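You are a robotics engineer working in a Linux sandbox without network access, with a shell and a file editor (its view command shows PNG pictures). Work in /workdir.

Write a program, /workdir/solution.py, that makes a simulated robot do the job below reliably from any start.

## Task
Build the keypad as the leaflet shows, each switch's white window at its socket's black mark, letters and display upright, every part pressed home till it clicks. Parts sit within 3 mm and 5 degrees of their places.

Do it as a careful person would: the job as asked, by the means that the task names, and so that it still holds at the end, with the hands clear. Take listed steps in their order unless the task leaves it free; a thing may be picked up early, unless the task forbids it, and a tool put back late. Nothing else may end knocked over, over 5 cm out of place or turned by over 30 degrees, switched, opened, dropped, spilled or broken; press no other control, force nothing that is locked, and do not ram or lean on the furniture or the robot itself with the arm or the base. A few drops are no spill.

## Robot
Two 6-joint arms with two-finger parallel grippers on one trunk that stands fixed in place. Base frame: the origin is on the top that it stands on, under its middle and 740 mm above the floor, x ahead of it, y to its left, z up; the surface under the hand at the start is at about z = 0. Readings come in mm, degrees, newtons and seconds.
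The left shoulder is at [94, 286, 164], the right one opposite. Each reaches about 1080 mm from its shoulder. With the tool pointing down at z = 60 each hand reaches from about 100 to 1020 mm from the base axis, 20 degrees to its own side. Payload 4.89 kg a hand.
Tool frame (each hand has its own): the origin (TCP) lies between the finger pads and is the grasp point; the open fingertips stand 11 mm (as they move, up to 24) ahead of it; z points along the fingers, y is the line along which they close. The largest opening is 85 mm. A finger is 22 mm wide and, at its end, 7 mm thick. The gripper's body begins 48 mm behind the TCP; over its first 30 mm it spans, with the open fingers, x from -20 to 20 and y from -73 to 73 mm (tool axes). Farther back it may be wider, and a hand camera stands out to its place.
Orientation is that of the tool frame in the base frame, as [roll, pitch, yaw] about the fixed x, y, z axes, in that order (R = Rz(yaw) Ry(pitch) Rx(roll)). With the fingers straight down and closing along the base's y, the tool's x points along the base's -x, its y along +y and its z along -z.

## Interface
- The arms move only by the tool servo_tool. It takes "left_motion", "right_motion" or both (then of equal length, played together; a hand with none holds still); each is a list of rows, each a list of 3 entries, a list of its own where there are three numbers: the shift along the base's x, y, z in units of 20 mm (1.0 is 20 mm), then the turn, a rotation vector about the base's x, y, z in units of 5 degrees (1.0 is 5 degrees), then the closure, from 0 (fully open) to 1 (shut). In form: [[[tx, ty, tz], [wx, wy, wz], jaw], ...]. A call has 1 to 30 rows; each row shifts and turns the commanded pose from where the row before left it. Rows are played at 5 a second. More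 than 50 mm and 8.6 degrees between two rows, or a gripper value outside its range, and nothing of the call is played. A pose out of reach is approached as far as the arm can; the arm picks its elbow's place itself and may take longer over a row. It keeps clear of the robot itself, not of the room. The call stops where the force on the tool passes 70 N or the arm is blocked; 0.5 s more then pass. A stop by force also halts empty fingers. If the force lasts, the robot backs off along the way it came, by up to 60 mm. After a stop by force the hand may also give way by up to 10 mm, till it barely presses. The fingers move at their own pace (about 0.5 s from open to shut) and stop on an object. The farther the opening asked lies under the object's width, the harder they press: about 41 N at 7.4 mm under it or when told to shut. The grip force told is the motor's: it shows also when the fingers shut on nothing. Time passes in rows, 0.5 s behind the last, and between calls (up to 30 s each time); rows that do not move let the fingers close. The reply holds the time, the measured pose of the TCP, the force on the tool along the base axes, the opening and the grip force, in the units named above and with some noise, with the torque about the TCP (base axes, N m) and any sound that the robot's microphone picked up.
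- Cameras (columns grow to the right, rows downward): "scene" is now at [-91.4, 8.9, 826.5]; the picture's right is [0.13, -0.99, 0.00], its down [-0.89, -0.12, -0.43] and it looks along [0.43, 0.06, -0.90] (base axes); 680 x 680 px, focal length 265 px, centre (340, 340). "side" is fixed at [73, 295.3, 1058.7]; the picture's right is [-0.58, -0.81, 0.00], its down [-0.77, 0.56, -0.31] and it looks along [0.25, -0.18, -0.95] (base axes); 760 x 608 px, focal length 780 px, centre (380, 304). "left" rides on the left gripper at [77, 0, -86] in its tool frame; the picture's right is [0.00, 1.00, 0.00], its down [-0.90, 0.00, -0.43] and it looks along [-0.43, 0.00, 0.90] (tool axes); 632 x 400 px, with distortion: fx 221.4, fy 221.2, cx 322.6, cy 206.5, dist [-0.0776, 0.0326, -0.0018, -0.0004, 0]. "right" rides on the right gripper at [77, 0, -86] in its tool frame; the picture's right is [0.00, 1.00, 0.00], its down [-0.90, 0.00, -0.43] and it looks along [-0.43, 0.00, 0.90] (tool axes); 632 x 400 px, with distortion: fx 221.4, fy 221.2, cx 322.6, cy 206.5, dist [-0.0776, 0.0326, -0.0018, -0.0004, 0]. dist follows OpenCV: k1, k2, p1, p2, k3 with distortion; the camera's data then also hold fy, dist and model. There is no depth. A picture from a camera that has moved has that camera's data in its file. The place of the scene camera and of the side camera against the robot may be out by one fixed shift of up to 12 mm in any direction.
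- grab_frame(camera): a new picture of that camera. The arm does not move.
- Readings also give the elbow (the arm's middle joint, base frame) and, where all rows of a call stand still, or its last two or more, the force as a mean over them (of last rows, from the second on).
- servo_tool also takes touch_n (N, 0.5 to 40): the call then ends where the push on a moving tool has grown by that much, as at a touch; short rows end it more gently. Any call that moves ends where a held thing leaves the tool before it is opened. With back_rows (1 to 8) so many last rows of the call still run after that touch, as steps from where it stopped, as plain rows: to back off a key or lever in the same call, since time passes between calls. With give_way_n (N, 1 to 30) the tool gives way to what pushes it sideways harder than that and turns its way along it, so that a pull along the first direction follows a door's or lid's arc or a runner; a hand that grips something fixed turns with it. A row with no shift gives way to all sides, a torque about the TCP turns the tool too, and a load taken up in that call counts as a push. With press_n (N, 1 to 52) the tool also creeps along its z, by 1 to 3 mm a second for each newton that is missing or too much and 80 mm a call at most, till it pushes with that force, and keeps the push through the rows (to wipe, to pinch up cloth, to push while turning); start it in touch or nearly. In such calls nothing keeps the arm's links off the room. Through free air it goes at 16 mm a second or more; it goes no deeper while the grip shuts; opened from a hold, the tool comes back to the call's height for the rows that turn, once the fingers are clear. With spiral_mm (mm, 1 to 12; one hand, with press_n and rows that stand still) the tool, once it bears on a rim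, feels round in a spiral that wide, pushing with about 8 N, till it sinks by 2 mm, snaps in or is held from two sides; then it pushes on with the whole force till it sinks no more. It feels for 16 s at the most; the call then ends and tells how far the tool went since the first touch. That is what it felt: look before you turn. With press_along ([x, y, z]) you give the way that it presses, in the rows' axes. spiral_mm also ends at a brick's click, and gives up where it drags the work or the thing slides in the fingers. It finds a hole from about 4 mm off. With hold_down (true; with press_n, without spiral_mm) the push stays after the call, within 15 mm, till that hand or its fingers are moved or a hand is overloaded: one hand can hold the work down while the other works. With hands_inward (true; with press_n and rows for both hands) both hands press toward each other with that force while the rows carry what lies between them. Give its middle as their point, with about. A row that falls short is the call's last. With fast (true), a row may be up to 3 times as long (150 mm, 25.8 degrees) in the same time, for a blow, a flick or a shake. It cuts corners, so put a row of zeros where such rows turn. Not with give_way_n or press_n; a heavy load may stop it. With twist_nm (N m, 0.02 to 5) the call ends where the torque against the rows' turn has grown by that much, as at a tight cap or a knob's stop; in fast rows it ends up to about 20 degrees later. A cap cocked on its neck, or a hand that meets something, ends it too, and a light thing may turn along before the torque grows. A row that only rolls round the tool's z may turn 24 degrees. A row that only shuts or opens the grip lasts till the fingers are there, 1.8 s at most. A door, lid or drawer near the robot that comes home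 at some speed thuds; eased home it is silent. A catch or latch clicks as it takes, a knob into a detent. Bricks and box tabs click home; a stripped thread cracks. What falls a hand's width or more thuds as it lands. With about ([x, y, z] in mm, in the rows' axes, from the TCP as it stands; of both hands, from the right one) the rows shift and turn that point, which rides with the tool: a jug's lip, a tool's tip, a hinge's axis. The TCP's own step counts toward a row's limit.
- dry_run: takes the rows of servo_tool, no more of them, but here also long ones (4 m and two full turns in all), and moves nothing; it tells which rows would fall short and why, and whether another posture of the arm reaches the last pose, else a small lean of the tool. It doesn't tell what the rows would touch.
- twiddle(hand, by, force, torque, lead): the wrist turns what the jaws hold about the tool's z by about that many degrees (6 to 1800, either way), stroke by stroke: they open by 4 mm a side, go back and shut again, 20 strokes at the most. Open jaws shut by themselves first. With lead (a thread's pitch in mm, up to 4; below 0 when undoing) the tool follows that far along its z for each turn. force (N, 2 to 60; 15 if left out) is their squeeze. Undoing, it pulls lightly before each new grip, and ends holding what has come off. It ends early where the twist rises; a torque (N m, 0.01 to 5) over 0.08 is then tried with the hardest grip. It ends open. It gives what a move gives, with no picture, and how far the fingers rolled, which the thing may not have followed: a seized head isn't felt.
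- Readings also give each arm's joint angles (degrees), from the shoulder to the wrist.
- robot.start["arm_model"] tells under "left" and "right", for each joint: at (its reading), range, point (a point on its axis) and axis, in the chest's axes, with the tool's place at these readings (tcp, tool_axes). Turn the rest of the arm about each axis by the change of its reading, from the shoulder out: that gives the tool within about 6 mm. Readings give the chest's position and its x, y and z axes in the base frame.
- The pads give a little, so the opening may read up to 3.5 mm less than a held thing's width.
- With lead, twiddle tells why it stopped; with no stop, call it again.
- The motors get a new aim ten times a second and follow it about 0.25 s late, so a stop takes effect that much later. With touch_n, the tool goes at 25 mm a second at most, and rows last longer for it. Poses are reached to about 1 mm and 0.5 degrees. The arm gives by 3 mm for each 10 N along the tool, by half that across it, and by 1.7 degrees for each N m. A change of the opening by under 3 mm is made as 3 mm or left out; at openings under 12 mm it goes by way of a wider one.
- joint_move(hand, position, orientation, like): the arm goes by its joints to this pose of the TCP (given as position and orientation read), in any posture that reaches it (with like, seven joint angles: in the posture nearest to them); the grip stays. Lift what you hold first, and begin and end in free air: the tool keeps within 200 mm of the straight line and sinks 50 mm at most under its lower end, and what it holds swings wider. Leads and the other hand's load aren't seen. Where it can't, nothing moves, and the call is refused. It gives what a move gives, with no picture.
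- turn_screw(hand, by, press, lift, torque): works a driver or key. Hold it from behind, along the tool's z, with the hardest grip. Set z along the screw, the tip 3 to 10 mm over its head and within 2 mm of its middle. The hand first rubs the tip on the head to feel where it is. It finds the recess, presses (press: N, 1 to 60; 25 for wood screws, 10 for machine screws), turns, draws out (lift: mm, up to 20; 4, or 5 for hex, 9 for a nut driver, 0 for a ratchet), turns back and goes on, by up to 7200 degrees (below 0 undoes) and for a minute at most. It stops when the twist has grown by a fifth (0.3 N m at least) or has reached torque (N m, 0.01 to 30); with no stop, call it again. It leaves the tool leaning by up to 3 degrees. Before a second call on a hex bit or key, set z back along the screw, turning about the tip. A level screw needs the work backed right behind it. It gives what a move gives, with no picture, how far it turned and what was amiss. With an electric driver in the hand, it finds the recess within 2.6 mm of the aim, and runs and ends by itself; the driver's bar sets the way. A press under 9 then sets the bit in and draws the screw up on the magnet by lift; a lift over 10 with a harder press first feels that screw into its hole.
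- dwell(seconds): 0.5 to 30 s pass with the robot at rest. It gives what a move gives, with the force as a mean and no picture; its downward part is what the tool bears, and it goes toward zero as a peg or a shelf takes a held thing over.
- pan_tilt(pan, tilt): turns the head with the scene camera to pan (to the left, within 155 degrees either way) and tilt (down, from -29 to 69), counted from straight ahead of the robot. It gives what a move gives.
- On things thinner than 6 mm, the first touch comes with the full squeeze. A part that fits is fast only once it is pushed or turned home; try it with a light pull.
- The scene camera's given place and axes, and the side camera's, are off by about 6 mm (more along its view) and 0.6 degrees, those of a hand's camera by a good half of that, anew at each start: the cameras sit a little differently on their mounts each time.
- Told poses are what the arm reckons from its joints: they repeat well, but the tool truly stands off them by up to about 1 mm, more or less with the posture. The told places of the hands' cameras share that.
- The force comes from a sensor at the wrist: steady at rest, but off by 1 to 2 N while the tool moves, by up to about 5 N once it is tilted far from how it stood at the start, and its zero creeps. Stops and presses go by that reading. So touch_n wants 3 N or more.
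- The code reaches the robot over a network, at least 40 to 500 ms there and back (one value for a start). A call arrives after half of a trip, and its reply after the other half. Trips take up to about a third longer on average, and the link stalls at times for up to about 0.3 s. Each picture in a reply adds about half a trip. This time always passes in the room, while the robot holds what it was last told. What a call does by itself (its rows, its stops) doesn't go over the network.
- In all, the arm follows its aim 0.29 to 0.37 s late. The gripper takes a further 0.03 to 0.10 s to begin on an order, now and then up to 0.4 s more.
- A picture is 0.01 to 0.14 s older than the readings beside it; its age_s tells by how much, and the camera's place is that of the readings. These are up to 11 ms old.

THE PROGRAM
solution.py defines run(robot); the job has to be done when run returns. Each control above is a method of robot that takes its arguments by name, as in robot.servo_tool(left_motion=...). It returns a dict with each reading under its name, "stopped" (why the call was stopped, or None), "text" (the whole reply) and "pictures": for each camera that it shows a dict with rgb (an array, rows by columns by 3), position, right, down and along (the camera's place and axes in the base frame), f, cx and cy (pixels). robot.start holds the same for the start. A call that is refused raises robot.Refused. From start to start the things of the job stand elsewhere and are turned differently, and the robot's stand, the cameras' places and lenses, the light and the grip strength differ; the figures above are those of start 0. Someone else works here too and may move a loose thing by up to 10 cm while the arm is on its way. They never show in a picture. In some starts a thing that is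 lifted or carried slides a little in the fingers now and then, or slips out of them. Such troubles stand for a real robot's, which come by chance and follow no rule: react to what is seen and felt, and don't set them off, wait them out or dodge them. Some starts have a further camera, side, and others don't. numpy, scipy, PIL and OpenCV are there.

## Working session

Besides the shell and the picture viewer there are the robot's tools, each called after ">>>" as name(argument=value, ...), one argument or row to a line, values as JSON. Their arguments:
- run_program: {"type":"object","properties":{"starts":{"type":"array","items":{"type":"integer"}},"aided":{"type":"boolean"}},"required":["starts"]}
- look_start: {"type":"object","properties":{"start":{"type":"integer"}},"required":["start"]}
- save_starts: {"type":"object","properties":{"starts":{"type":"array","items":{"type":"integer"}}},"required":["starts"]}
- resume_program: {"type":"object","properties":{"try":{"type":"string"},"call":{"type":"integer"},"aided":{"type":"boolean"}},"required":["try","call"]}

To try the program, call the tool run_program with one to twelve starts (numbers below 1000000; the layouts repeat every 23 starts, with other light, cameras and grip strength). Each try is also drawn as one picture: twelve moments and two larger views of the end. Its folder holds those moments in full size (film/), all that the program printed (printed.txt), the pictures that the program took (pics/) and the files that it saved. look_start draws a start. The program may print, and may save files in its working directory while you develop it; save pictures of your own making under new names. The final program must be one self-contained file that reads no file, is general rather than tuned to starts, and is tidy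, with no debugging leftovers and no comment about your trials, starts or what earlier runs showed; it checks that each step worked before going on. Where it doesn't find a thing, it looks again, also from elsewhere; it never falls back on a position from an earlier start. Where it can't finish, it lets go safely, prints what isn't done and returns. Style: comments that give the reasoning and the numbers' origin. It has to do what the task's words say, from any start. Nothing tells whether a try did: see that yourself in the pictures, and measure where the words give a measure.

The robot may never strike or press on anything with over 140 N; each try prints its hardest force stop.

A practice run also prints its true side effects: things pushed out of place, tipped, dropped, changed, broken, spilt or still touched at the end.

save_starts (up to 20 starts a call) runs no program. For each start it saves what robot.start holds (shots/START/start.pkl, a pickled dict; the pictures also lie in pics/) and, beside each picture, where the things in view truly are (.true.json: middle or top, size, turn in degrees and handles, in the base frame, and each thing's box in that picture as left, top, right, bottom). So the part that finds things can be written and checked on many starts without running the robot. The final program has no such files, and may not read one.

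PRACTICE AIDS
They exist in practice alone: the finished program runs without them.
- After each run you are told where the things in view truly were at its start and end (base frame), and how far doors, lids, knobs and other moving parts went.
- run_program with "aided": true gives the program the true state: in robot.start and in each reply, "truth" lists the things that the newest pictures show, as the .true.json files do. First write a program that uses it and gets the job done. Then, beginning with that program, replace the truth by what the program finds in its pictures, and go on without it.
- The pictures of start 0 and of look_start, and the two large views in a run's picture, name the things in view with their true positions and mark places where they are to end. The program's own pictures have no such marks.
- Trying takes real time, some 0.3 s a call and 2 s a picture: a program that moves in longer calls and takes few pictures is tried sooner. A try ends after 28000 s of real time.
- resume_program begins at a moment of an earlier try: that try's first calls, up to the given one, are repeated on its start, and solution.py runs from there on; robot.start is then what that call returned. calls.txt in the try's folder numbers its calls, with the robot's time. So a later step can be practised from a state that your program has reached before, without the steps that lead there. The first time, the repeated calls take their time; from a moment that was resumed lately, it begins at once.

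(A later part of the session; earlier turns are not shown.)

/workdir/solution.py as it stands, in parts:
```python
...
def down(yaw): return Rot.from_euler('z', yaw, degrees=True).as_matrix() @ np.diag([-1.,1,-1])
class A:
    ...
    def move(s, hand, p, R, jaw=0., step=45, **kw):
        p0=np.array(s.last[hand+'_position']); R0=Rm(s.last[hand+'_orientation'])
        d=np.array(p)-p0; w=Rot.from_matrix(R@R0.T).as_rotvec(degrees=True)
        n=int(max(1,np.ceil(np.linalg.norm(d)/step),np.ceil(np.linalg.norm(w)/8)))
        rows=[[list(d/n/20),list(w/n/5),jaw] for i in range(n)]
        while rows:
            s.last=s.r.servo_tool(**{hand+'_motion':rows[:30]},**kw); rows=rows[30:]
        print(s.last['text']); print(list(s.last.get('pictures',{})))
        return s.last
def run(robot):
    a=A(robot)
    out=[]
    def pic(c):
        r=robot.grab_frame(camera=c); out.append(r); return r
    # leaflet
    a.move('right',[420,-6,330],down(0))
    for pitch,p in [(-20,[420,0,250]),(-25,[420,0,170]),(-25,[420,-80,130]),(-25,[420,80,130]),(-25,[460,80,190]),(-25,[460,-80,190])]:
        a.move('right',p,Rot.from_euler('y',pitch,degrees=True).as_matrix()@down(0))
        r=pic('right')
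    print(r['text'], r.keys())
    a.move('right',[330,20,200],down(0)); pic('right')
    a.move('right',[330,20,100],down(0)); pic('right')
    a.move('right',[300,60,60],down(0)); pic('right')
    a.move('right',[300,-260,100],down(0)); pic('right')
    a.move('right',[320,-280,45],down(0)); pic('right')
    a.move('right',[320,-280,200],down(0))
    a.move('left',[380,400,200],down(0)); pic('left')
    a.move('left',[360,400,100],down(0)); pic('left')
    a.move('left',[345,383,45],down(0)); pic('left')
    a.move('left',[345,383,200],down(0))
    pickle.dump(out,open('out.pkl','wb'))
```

View /workdir/tmp/a.png

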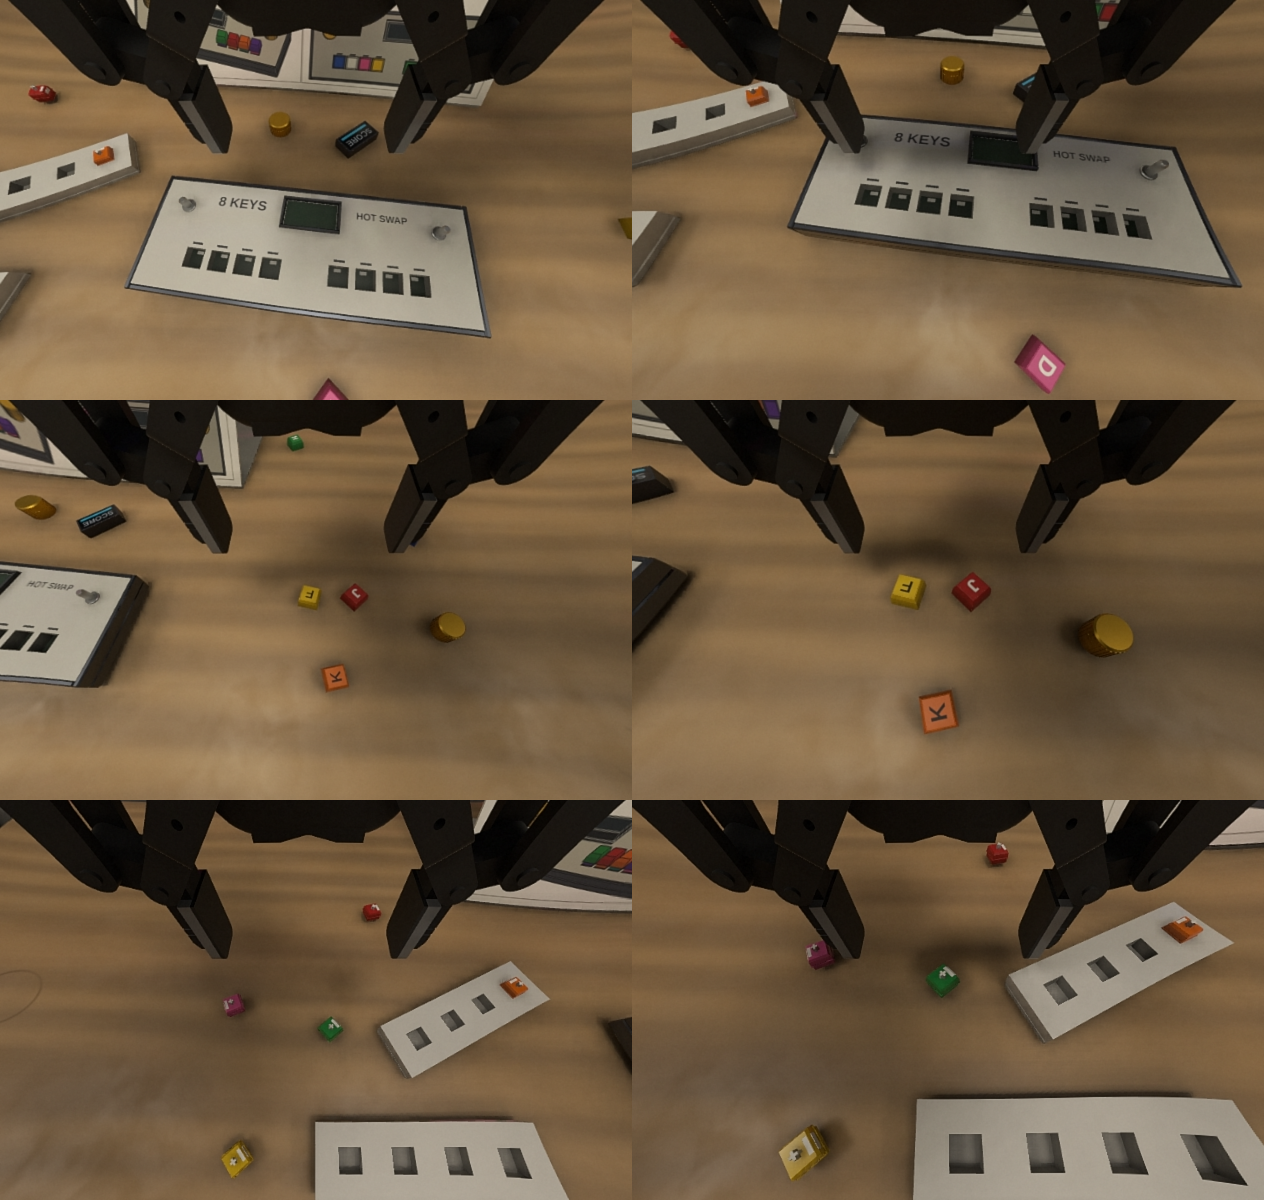

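View /workdir/runs/003_start0/film.png

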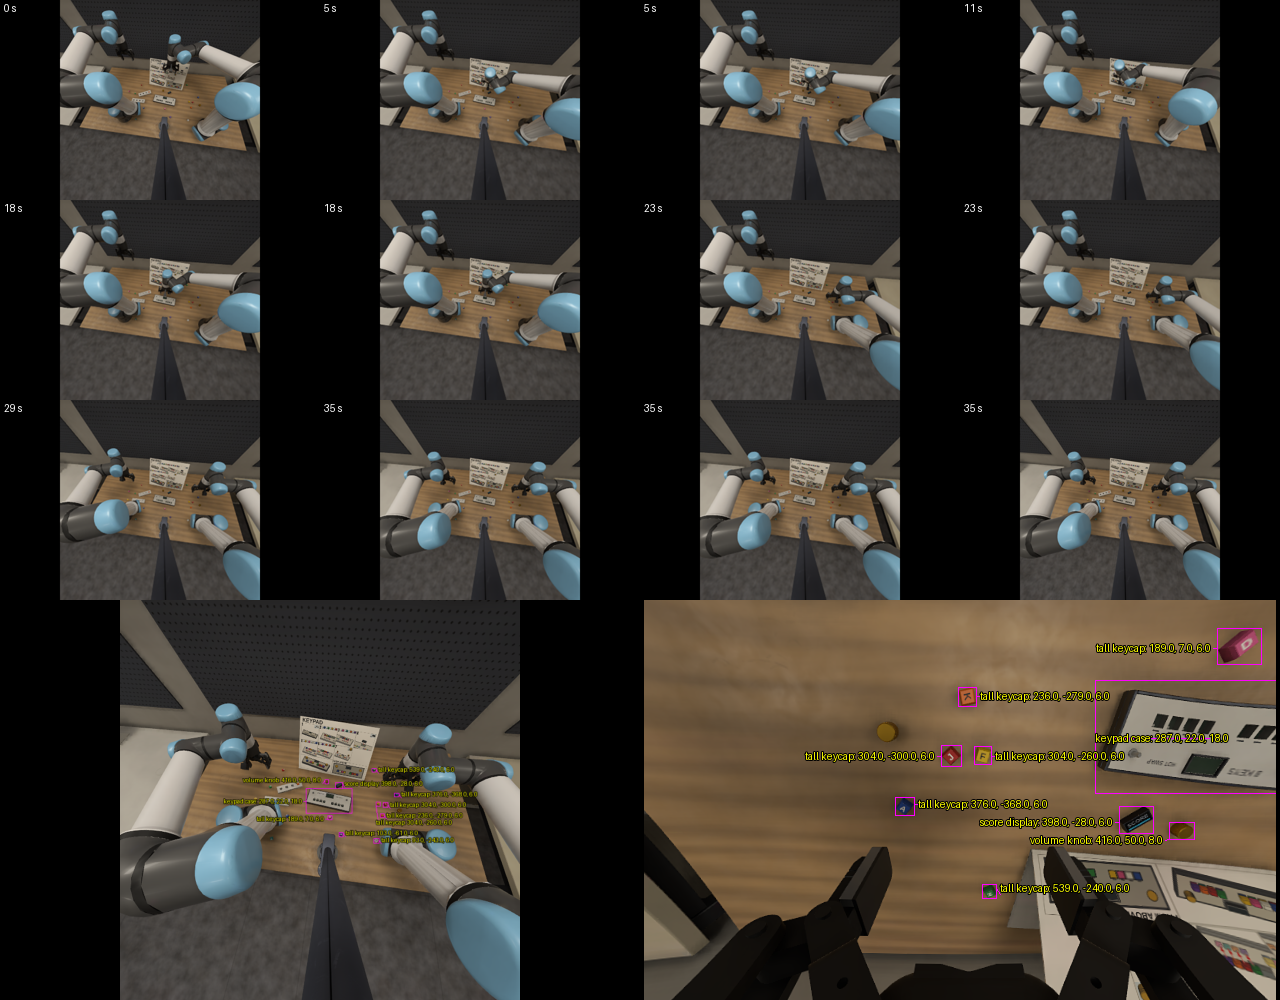

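```bash
cd /workdir; cat > dev/cam.py <<'EOF'
import numpy as np, cv2, json, pickle
class Cam:
    def __init__(s,p):
        s.p=p; s.C=np.array(p['position'],float)
        s.R=np.array([p['right'],p['down'],p['along']],float)
        s.K=np.array([[p['f'],0,p['cx']],[0,p.get('fy',p['f']),p['cy']],[0,0,1.]])
        s.D=np.array(p.get('dist',[0]*5),float)
    def ray(s,uv):
        uv=np.array(uv,float).reshape(-1,1,2)
        n=cv2.undistortPointsIter(uv,s.K,s.D,None,None,(3,30,1e-9)).reshape(-1,2)
        return np.c_[n,np.ones(len(n))]@s.R
    def hit(s,uv,z):
        d=s.ray(uv); return s.C+d*((z-s.C[2])/d[:,2])[:,None]
    def proj(s,P):
        P=np.array(P,float); sh=P.shape[:-1]
        q=(P.reshape(-1,3)-s.C)@s.R.T
        x=q[:,0]/q[:,2]; y=q[:,1]/q[:,2]; r2=x*x+y*y
        k1,k2,p1,p2,k3=s.D
        f=1+k1*r2+k2*r2*r2+k3*r2**3
        u=x*f+2*p1*x*y+p2*(r2+2*x*x); v=y*f+p1*(r2+2*y*y)+2*p2*x*y
        return np.stack([s.K[0,0]*u+s.K[0,2],s.K[1,1]*v+s.K[1,2]],-1).reshape(*sh,2)
def tri(cams,uvs):
    A=np.zeros((3,3));b=np.zeros(3)
    for c,uv in zip(cams,uvs):
        d=c.ray(uv)[0]; d/=np.linalg.norm(d); M=np.eye(3)-np.outer(d,d); A+=M;b+=M@c.C
    return np.linalg.solve(A,b)
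EOF
python3 -c "
import sys; sys.path.insert(0,'dev')
from cam import *
s=pickle.load(open('shots/0/start.pkl','rb'))
c={k:Cam(v) for k,v in s['pictures'].items()}
print(c['side'].hit([(239,273),(488,147)],0))
print(c['right'].hit([(474,172),(208,142)],0))
print(tri([c['side'],c['scene']],[(143,90),(306,197)]))
print(tri([c['side'],c['scene']],[(239,273),(304,287)]))
"
```

```text
[[ 510.69902629  231.35462603    0.        ]
 [ 461.31845619 -188.21681149    0.        ]]
[[ 499.09780072  242.1160451     0.        ]
 [ 451.42106601 -182.20807312    0.        ]]
[661.51378407 215.41592903 263.49017866]
[518.03505595 230.06573956 -16.97344666]
```

```bash
cd /workdir; python3 - <<'EOF'
s=open('solution.py').read()
s=s[:s.index('    # leaflet')]+'''
    O=np.array([499.,242,0]); eu=np.array([-.112,-.994,0]); ev=np.array([.55*.994,-.55*.112,.835]); n=np.cross(eu,ev)
    R=Rot.from_euler('z',-6.4,degrees=True).as_matrix()@Rot.from_euler('y',-50,degrees=True).as_matrix()@down(0)
    a.move('right',[420,-6,330],down(0))
    a.move('right',[420,-6,330],R)
    for u,v in [(160,270),(260,270),(360,270),(260,190),(160,190),(60,190),(110,125),(310,125)]:
        a.move('right',O+u*eu+v*ev+n*40,R); pic('right')
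    a.move('right',[420,-6,330],R)
    a.move('right',[420,-6,330],down(0))
    pickle.dump(out,open('out.pkl','wb'))
'''
s=s.replace("print(s.last['text']); print(list(s.last.get('pictures',{})))","print(s.last[hand+'_position'],s.last['stopped'])")
open('solution.py','w').write(s)
EOF
```

```text
(no output)
```

>>> run_program(
  starts=[0],
)

```text
start 0: the program ran to its end; ended at 26 s after 20 calls; force stops 0; side effects: none; picture: runs/004_start0/film.png
truly, at the start (base frame, mm): keypad case middle [287.0, 22.0, 18.0], turned -97.0 degrees; key switch middle [468.0, 333.0, 9.0], turned -165.0 degrees; key switch middle [247.0, 447.0, 9.0], turned -139.0 degrees; key switch middle [337.0, 383.0, 9.0], turned -139.0 degrees; key switch middle [374.0, 218.0, 15.0], turned -64.0 degrees; key switch middle [357.0, 465.0, 9.0], turned 24.0 degrees; score display middle [398.0, -28.0, 6.0], turned 128.0 degrees; tall keycap middle [376.0, -368.0, 6.0], turned 51.0 degrees; tall keycap middle [93.0, -243.0, 6.0], turned -40.0 degrees; tall keycap middle [189.0, 7.0, 6.0], turned 138.0 degrees; tall keycap middle [304.0, -260.0, 6.0], turned 76.0 degrees; tall keycap middle [539.0, -240.0, 6.0], turned -153.0 degrees; tall keycap middle [304.0, -300.0, 6.0], turned 132.0 degrees; tall keycap middle [236.0, -279.0, 6.0], turned 11.0 degrees; tall keycap middle [103.0, -61.0, 6.0], turned -8.0 degrees; volume knob middle [416.0, 50.0, 8.0], turned 14.0 degrees
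truly, at the end (base frame, mm): keypad case middle [287.0, 22.0, 18.0], turned -97.0 degrees; key switch middle [468.0, 333.0, 9.0], turned -165.0 degrees; key switch middle [247.0, 447.0, 9.0], turned -139.0 degrees; key switch middle [337.0, 383.0, 9.0], turned -139.0 degrees; key switch middle [374.0, 218.0, 15.0], turned -64.0 degrees; key switch middle [357.0, 465.0, 9.0], turned 24.0 degrees; score display middle [398.0, -28.0, 6.0], turned 128.0 degrees; tall keycap middle [376.0, -368.0, 6.0], turned 51.0 degrees; tall keycap middle [93.0, -243.0, 6.0], turned -40.0 degrees; tall keycap middle [189.0, 7.0, 6.0], turned 138.0 degrees; tall keycap middle [304.0, -260.0, 6.0], turned 76.0 degrees; tall keycap middle [539.0, -240.0, 6.0], turned -153.0 degrees; tall keycap middle [304.0, -300.0, 6.0], turned 132.0 degrees; tall keycap middle [236.0, -279.0, 6.0], turned 11.0 degrees; tall keycap middle [103.0, -61.0, 6.0], turned -8.0 degrees; volume knob middle [416.0, 50.0, 8.0], turned 14.0 degrees
[420.2, -5.8, 330.2] None
[420.0, -6.3, 330.2] None
[595.6, 70.0, 247.8] None
[584.0, -29.1, 247.7] None
[573.1, -128.1, 247.0] None
[540.4, -24.7, 180.6] None
[552.6, 75.0, 180.9] None
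[562.6, 174.3, 180.2] None
[522.0, 128.3, 126.7] None
[499.6, -69.5, 126.2] None
[419.3, -6.6, 329.8] None
[420.3, -5.8, 330.4] None
```

```bash
cd /workdir; python3 -c "
import cv2,glob,numpy as np
fs=sorted(glob.glob('runs/004_start0/pics/*_right.png'))[1:]
ims=[cv2.resize(cv2.rotate(cv2.imread(f),cv2.ROTATE_180)[110:400,100:530],None,fx=2,fy=2,interpolation=cv2.INTER_CUBIC) for f in fs]
cv2.imwrite('tmp/a.png',np.vstack([np.hstack(ims[0:2]),np.hstack([ims[4],ims[3]])]))
"
```

```text
(no output)
```

View /workdir/tmp/a.png

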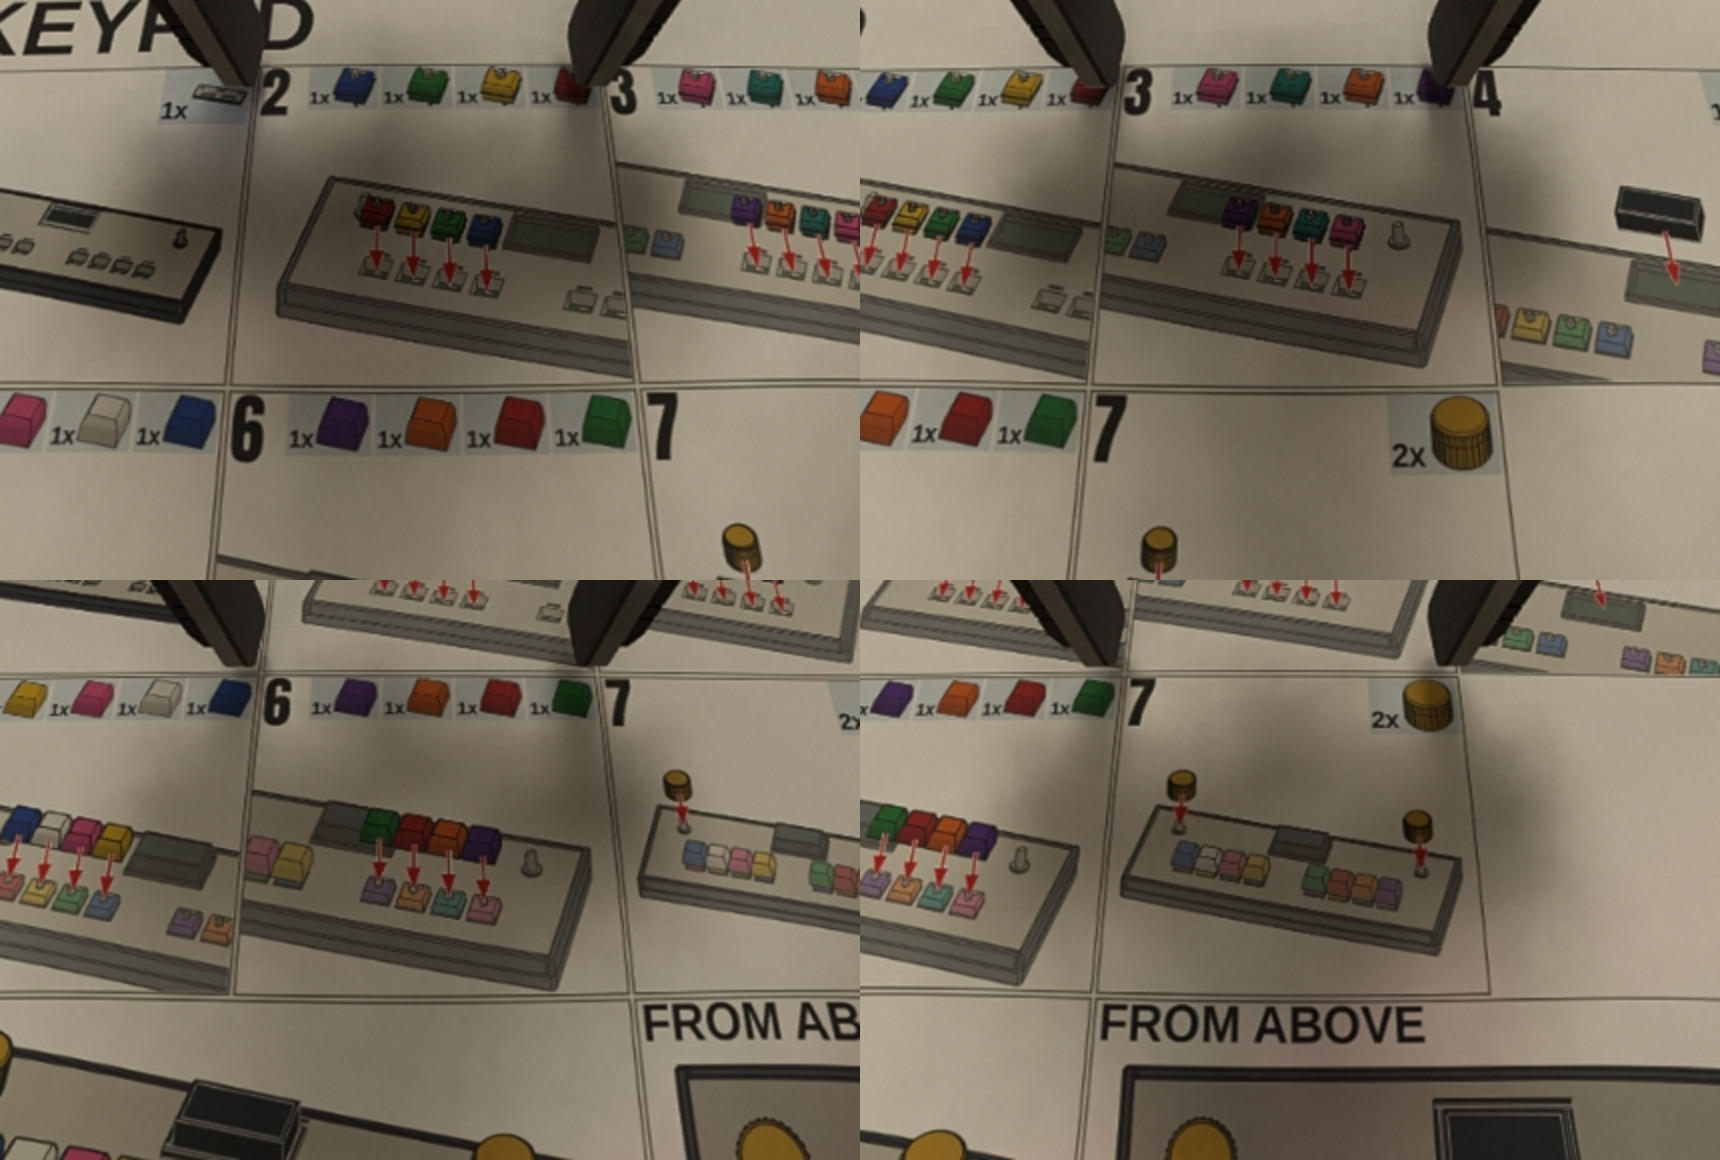

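```bash
cd /workdir; cat > dev/leaf.py <<'EOF'
import sys; sys.path.insert(0,'dev')
from cam import *
def undist(p):
    c=Cam(p); return cv2.undistort(p['rgb'],c.K,c.D)
o=pickle.load(open('runs/003_start0/out.pkl','rb'))
s=pickle.load(open('shots/1/start.pkl','rb'))
# reference from start 0 side picture
s0=pickle.load(open('shots/0/start.pkl','rb'))
im=s['pictures']['side']['rgb']
H=cv2.getPerspectiveTransform(np.float32([(209,152),(455,276),(531,84),(231,-62)]),np.float32([(0,594),(840,594),(840,0),(0,0)]))
ref=cv2.warpPerspective(im,H,(840,594))
sift=cv2.SIFT_create()
k0,d0=sift.detectAndCompute(cv2.cvtColor(ref,cv2.COLOR_RGB2GRAY),None)
outs=[]
for i in range(23):
    s=pickle.load(open(f'shots/{i}/start.pkl','rb'))
    row=[]
    for name,p in s['pictures'].items():
        im=cv2.resize(undist(p),None,fx=2,fy=2,interpolation=cv2.INTER_CUBIC)
        k,d=sift.detectAndCompute(cv2.cvtColor(im,cv2.COLOR_RGB2GRAY),None)
        m=[a for a,b in cv2.BFMatcher().knnMatch(d0,d,k=2) if a.distance<.8*b.distance]
        if len(m)<8: continue
        H,inl=cv2.findHomography(np.float32([k[a.trainIdx].pt for a in m]),np.float32([k0[a.queryIdx].pt for a in m]),cv2.RANSAC,5)
        if H is None or inl.sum()<14: continue
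        row.append((inl.sum(),cv2.warpPerspective(im,H,(840,594))))
    row.sort(key=lambda a:-a[0])
    print(i,[r[0] for r in row])
    t=row[0][1] if row else np.zeros_like(ref)
    t=np.vstack([t[60:240,200:640],t[470:570,400:840]]).copy()
    t=np.clip(t*(200/max(1,np.percentile(t,90))),0,255).astype(np.uint8)
    cv2.putText(t,str(i),(5,170),0,.8,(255,0,0),2)
    outs.append(t)
outs.append(outs[0]*0)
cv2.imwrite('tmp/a.png',np.vstack([np.hstack(outs[4*k:4*k+4]) for k in range(6)])[...,::-1])
EOF
python3 dev/leaf.py
```

```text
0 [np.uint64(182), np.uint64(149), np.uint64(57), np.uint64(29)]
1 [np.uint64(514), np.uint64(144), np.uint64(73)]
2 [np.uint64(285), np.uint64(92), np.uint64(54), np.uint64(14)]
3 [np.uint64(133), np.uint64(22), np.uint64(18)]
4 [np.uint64(126), np.uint64(107)]
5 [np.uint64(102), np.uint64(86), np.uint64(39)]
6 [np.uint64(90), np.uint64(90), np.uint64(47), np.uint64(15)]
7 [np.uint64(97), np.uint64(86), np.uint64(26), np.uint64(14)]
8 [np.uint64(118), np.uint64(72)]
9 [np.uint64(127), np.uint64(101)]
10 [np.uint64(233), np.uint64(115), np.uint64(62), np.uint64(48)]
11 [np.uint64(128), np.uint64(80), np.uint64(58)]
12 [np.uint64(132)]
13 [np.uint64(151), np.uint64(38), np.uint64(20)]
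14 [np.uint64(142), np.uint64(91), np.uint64(57), np.uint64(25)]
15 [np.uint64(120), np.uint64(44), np.uint64(39), np.uint64(36)]
16 [np.uint64(163), np.uint64(106)]
17 [np.uint64(94), np.uint64(94), np.uint64(30)]
18 [np.uint64(79), np.uint64(70), np.uint64(31), np.uint64(24)]
19 [np.uint64(121), np.uint64(89), np.uint64(29)]
20 [np.uint64(107), np.uint64(97), np.uint64(77)]
21 [np.uint64(115), np.uint64(43)]
22 [np.uint64(105), np.uint64(102), np.uint64(59), np.uint64(31)]/workdir/dev/leaf.py:26: RuntimeWarning: overflow encountered in scalar negative
  row.sort(key=lambda a:-a[0])
```

View /workdir/tmp/a.png

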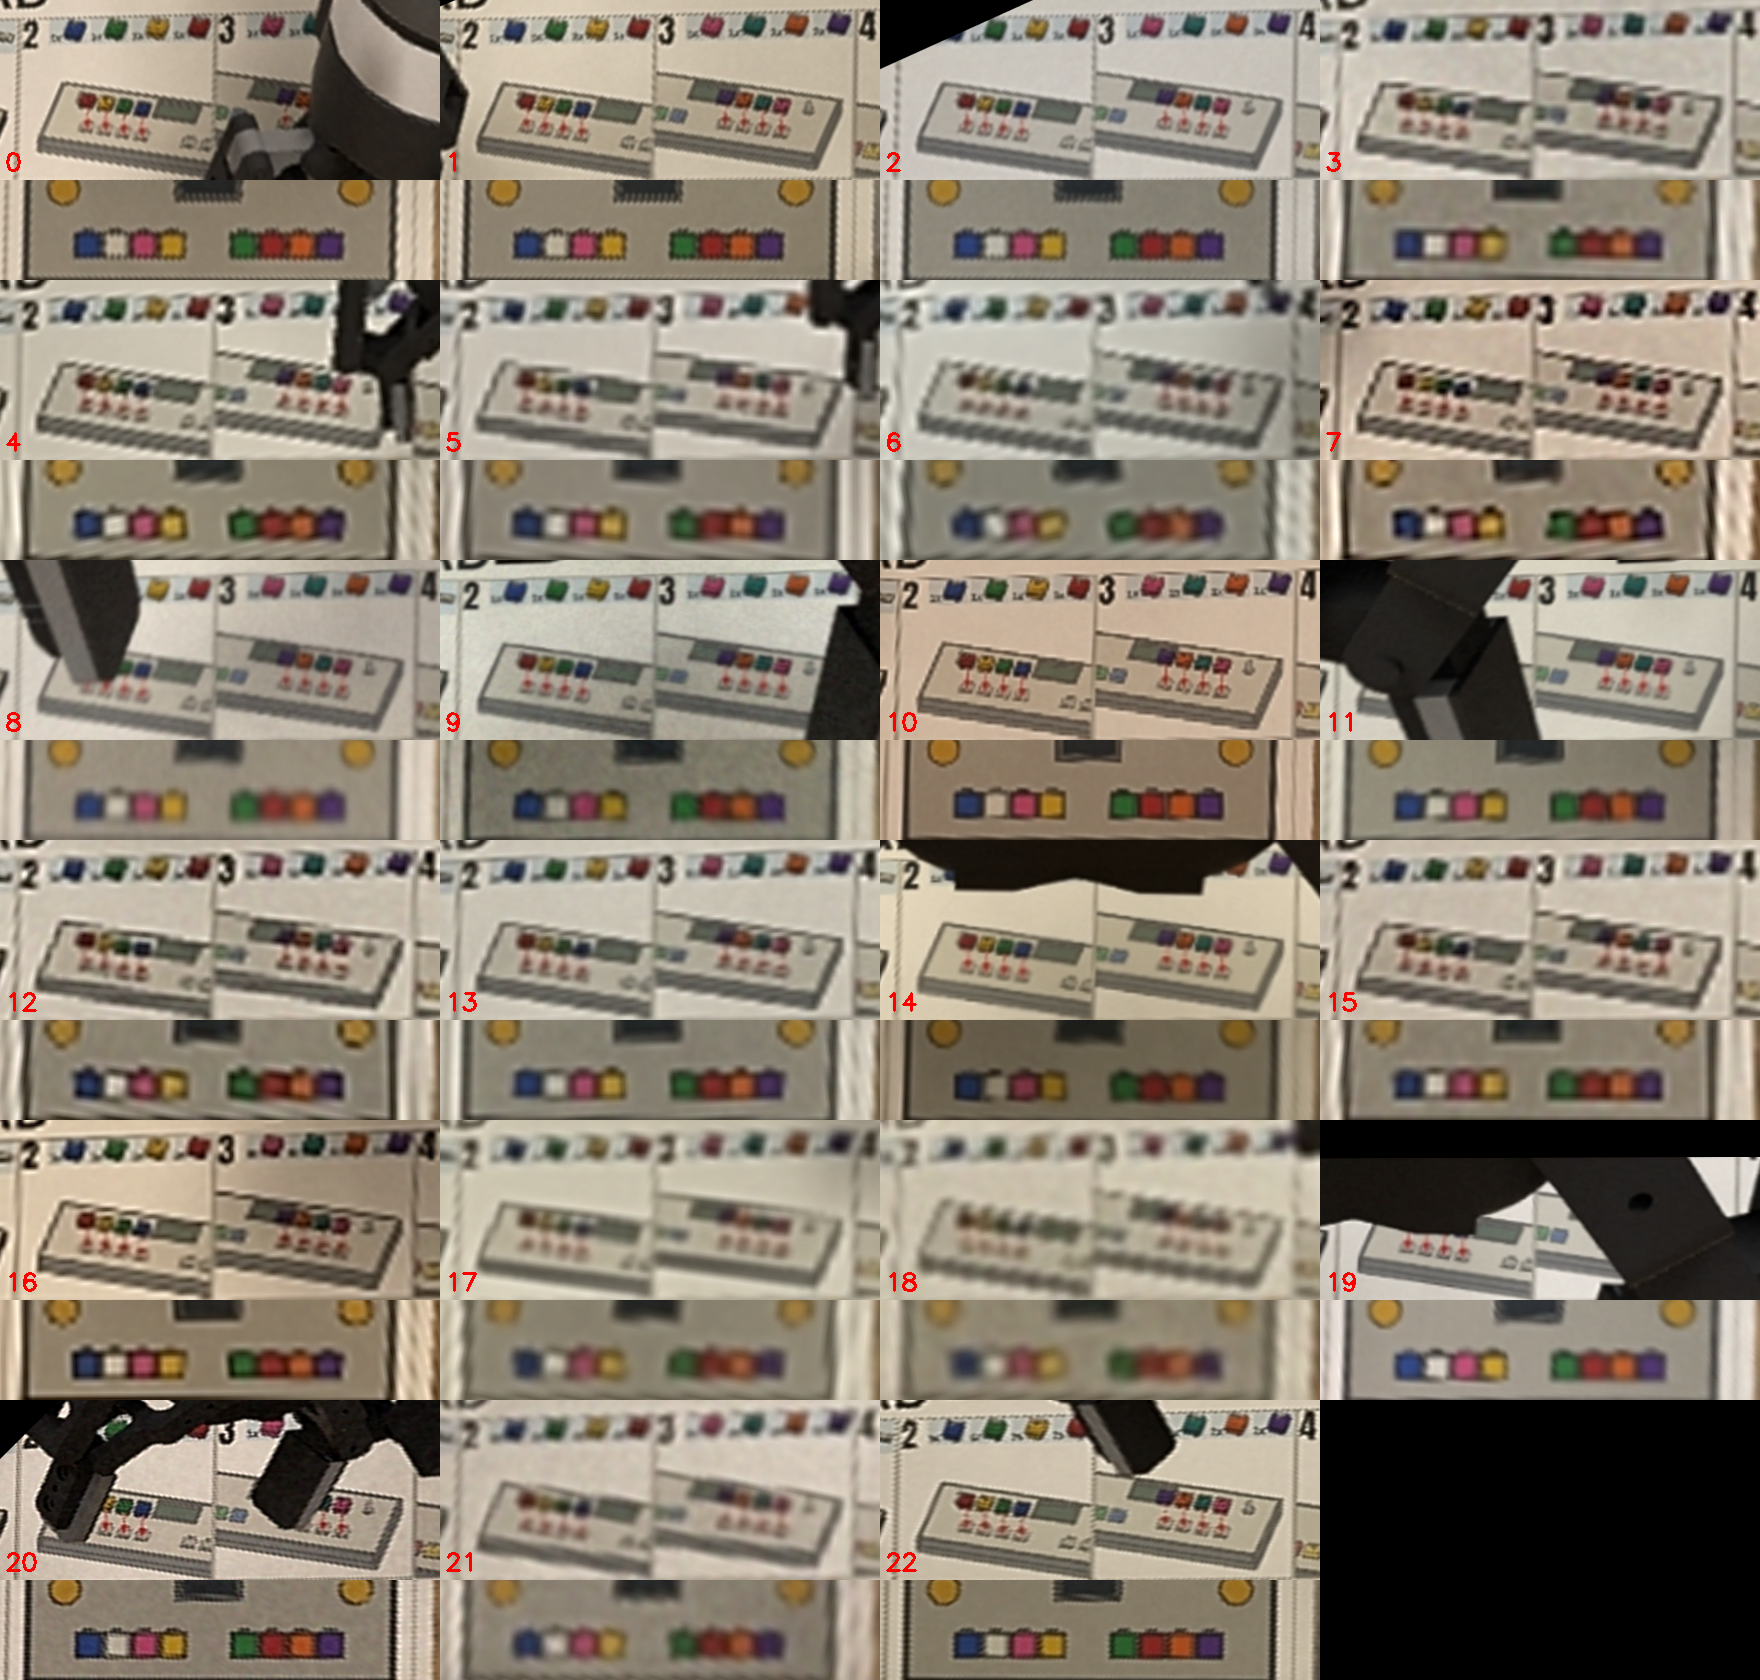

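```bash
cd /workdir; cat > dev/top.py <<'EOF'
import sys; sys.path.insert(0,'dev')
from cam import *
outs=[]
X,Y=np.meshgrid(np.arange(750,-150,-3.),np.arange(660,-660,-3.),indexing='ij')
for i in range(23):
    s=pickle.load(open(f'shots/{i}/start.pkl','rb'))
    p=s['pictures']['scene']; c=Cam(p)
    uv=c.proj(np.stack([X,Y,0*X],-1)).astype(np.float32)
    t=cv2.remap(p['rgb'],uv[...,0],uv[...,1],cv2.INTER_CUBIC)
    cv2.putText(t,str(i),(5,20),0,.8,(255,0,0),2)
    outs.append(t)
    r=s['pictures']['right']; l=s['pictures']['left']
    print(i,s['arm_model']['left']['point'][0],s['arm_model']['right']['point'][0],p['position'],p['f'],r['f'],r['dist'][:2],l['f'],r['rgb'].shape, np.round(s['right_orientation']))
outs.append(outs[0]*0)
cv2.imwrite('tmp/a.png',np.vstack([np.hstack(outs[4*k:4*k+4]) for k in range(6)])[...,::-1])
EOF
python3 dev/top.py
```

```text
0 [60.0, 420.0, 0.0] [60.0, -420.0, 0.0] [-91.4   8.9 826.5] 265.3 221.4 [-0.0776  0.0326] 221.4 (400, 632, 3) [-180.    0. -180.]
1 [60.0, 420.0, 0.0] [60.0, -420.0, 0.0] [-83.9   6.3 832.8] 270.0 221.4 [-0.0776  0.0326] 221.4 (400, 632, 3) [ 180.    0. -180.]
2 [60.0, 420.0, 0.0] [60.0, -420.0, 0.0] [-89.6   2.5 827.6] 282.2 221.4 [-0.0776  0.0326] 221.4 (400, 632, 3) [ 180.    0. -180.]
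3 [60.0, 420.0, 0.0] [60.0, -420.0, 0.0] [-90.8   1.7 826.6] 325.3 221.4 [-0.0776  0.0326] 221.4 (400, 632, 3) [-180.    0.  180.]
4 [60.0, 420.0, 0.0] [60.0, -420.0, 0.0] [-97.   13.4 822.9] 328.9 221.4 [-0.0776  0.0326] 221.4 (400, 632, 3) [ 180.    0. -180.]
5 [60.0, 420.0, 0.0] [60.0, -420.0, 0.0] [-83.   -5.1 833.6] 316.4 221.4 [-0.0776  0.0326] 221.4 (400, 632, 3) [180.   0. 180.]
6 [60.0, 420.0, 0.0] [60.0, -420.0, 0.0] [-91.7   9.7 826.4] 274.9 221.4 [-0.0776  0.0326] 221.4 (400, 632, 3) [-180.    0.  180.]
7 [60.0, 420.0, 0.0] [60.0, -420.0, 0.0] [-95.4   9.2 823.6] 302.8 221.4 [-0.0776  0.0326] 221.4 (400, 632, 3) [-180.    0. -180.]
8 [60.0, 420.0, 0.0] [60.0, -420.0, 0.0] [-79.8  -8.4 837.1] 273.7 221.4 [-0.0776  0.0326] 221.4 (400, 632, 3) [180.   0. 180.]
9 [60.0, 420.0, 0.0] [60.0, -420.0, 0.0] [-82.2   7.4 834.6] 309.4 221.4 [-0.0776  0.0326] 221.4 (400, 632, 3) [ 180.    0. -180.]
10 [60.0, 420.0, 0.0] [60.0, -420.0, 0.0] [-9.760e+01 -2.000e-01  8.216e+02] 290.5 221.4 [-0.0776  0.0326] 221.4 (400, 632, 3) [ 180.    0. -180.]
11 [60.0, 420.0, 0.0] [60.0, -420.0, 0.0] [-84.3  -5.5 832.5] 292.2 221.4 [-0.0776  0.0326] 221.4 (400, 632, 3) [-180.    0. -180.]
12 [60.0, 420.0, 0.0] [60.0, -420.0, 0.0] [-98.5  -9.  821.4] 295.2 221.4 [-0.0776  0.0326] 221.4 (400, 632, 3) [-180.    0. -180.]
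13 [60.0, 420.0, 0.0] [60.0, -420.0, 0.0] [-96.7   5.8 822.4] 347.4 221.4 [-0.0776  0.0326] 221.4 (400, 632, 3) [ 180.    0. -180.]
14 [60.0, 420.0, 0.0] [60.0, -420.0, 0.0] [-89.1   9.5 828.4] 291.7 221.4 [-0.0776  0.0326] 221.4 (400, 632, 3) [-180.    0. -180.]
15 [60.0, 420.0, 0.0] [60.0, -420.0, 0.0] [-93.   -7.1 825.1] 314.8 221.4 [-0.0776  0.0326] 221.4 (400, 632, 3) [-180.    0. -180.]
16 [60.0, 420.0, 0.0] [60.0, -420.0, 0.0] [-101.6    7.6  819.3] 336.0 221.4 [-0.0776  0.0326] 221.4 (400, 632, 3) [ 180.    0. -180.]
17 [60.0, 420.0, 0.0] [60.0, -420.0, 0.0] [-89.3 -11.1 828.5] 273.0 221.4 [-0.0776  0.0326] 221.4 (400, 632, 3) [ 180.    0. -180.]
18 [60.0, 420.0, 0.0] [60.0, -420.0, 0.0] [-81.8  17.9 836.7] 267.4 221.4 [-0.0776  0.0326] 221.4 (400, 632, 3) [-180.    0. -180.]
19 [60.0, 420.0, 0.0] [60.0, -420.0, 0.0] [-88.4 -18.2 830.4] 340.5 221.4 [-0.0776  0.0326] 221.4 (400, 632, 3) [-180.    0. -180.]
20 [60.0, 420.0, 0.0] [60.0, -420.0, 0.0] [-90.7  12.2 827.5] 316.1 221.4 [-0.0776  0.0326] 221.4 (400, 632, 3) [-180.    0. -180.]
21 [60.0, 420.0, 0.0] [60.0, -420.0, 0.0] [-87.4 -24.3 832.9] 319.3 221.4 [-0.0776  0.0326] 221.4 (400, 632, 3) [180.   0. 180.]
22 [60.0, 420.0, 0.0] [60.0, -420.0, 0.0] [-94.2   1.  823.9] 303.7 221.4 [-0.0776  0.0326] 221.4 (400, 632, 3) [ 180.    0. -180.]
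```

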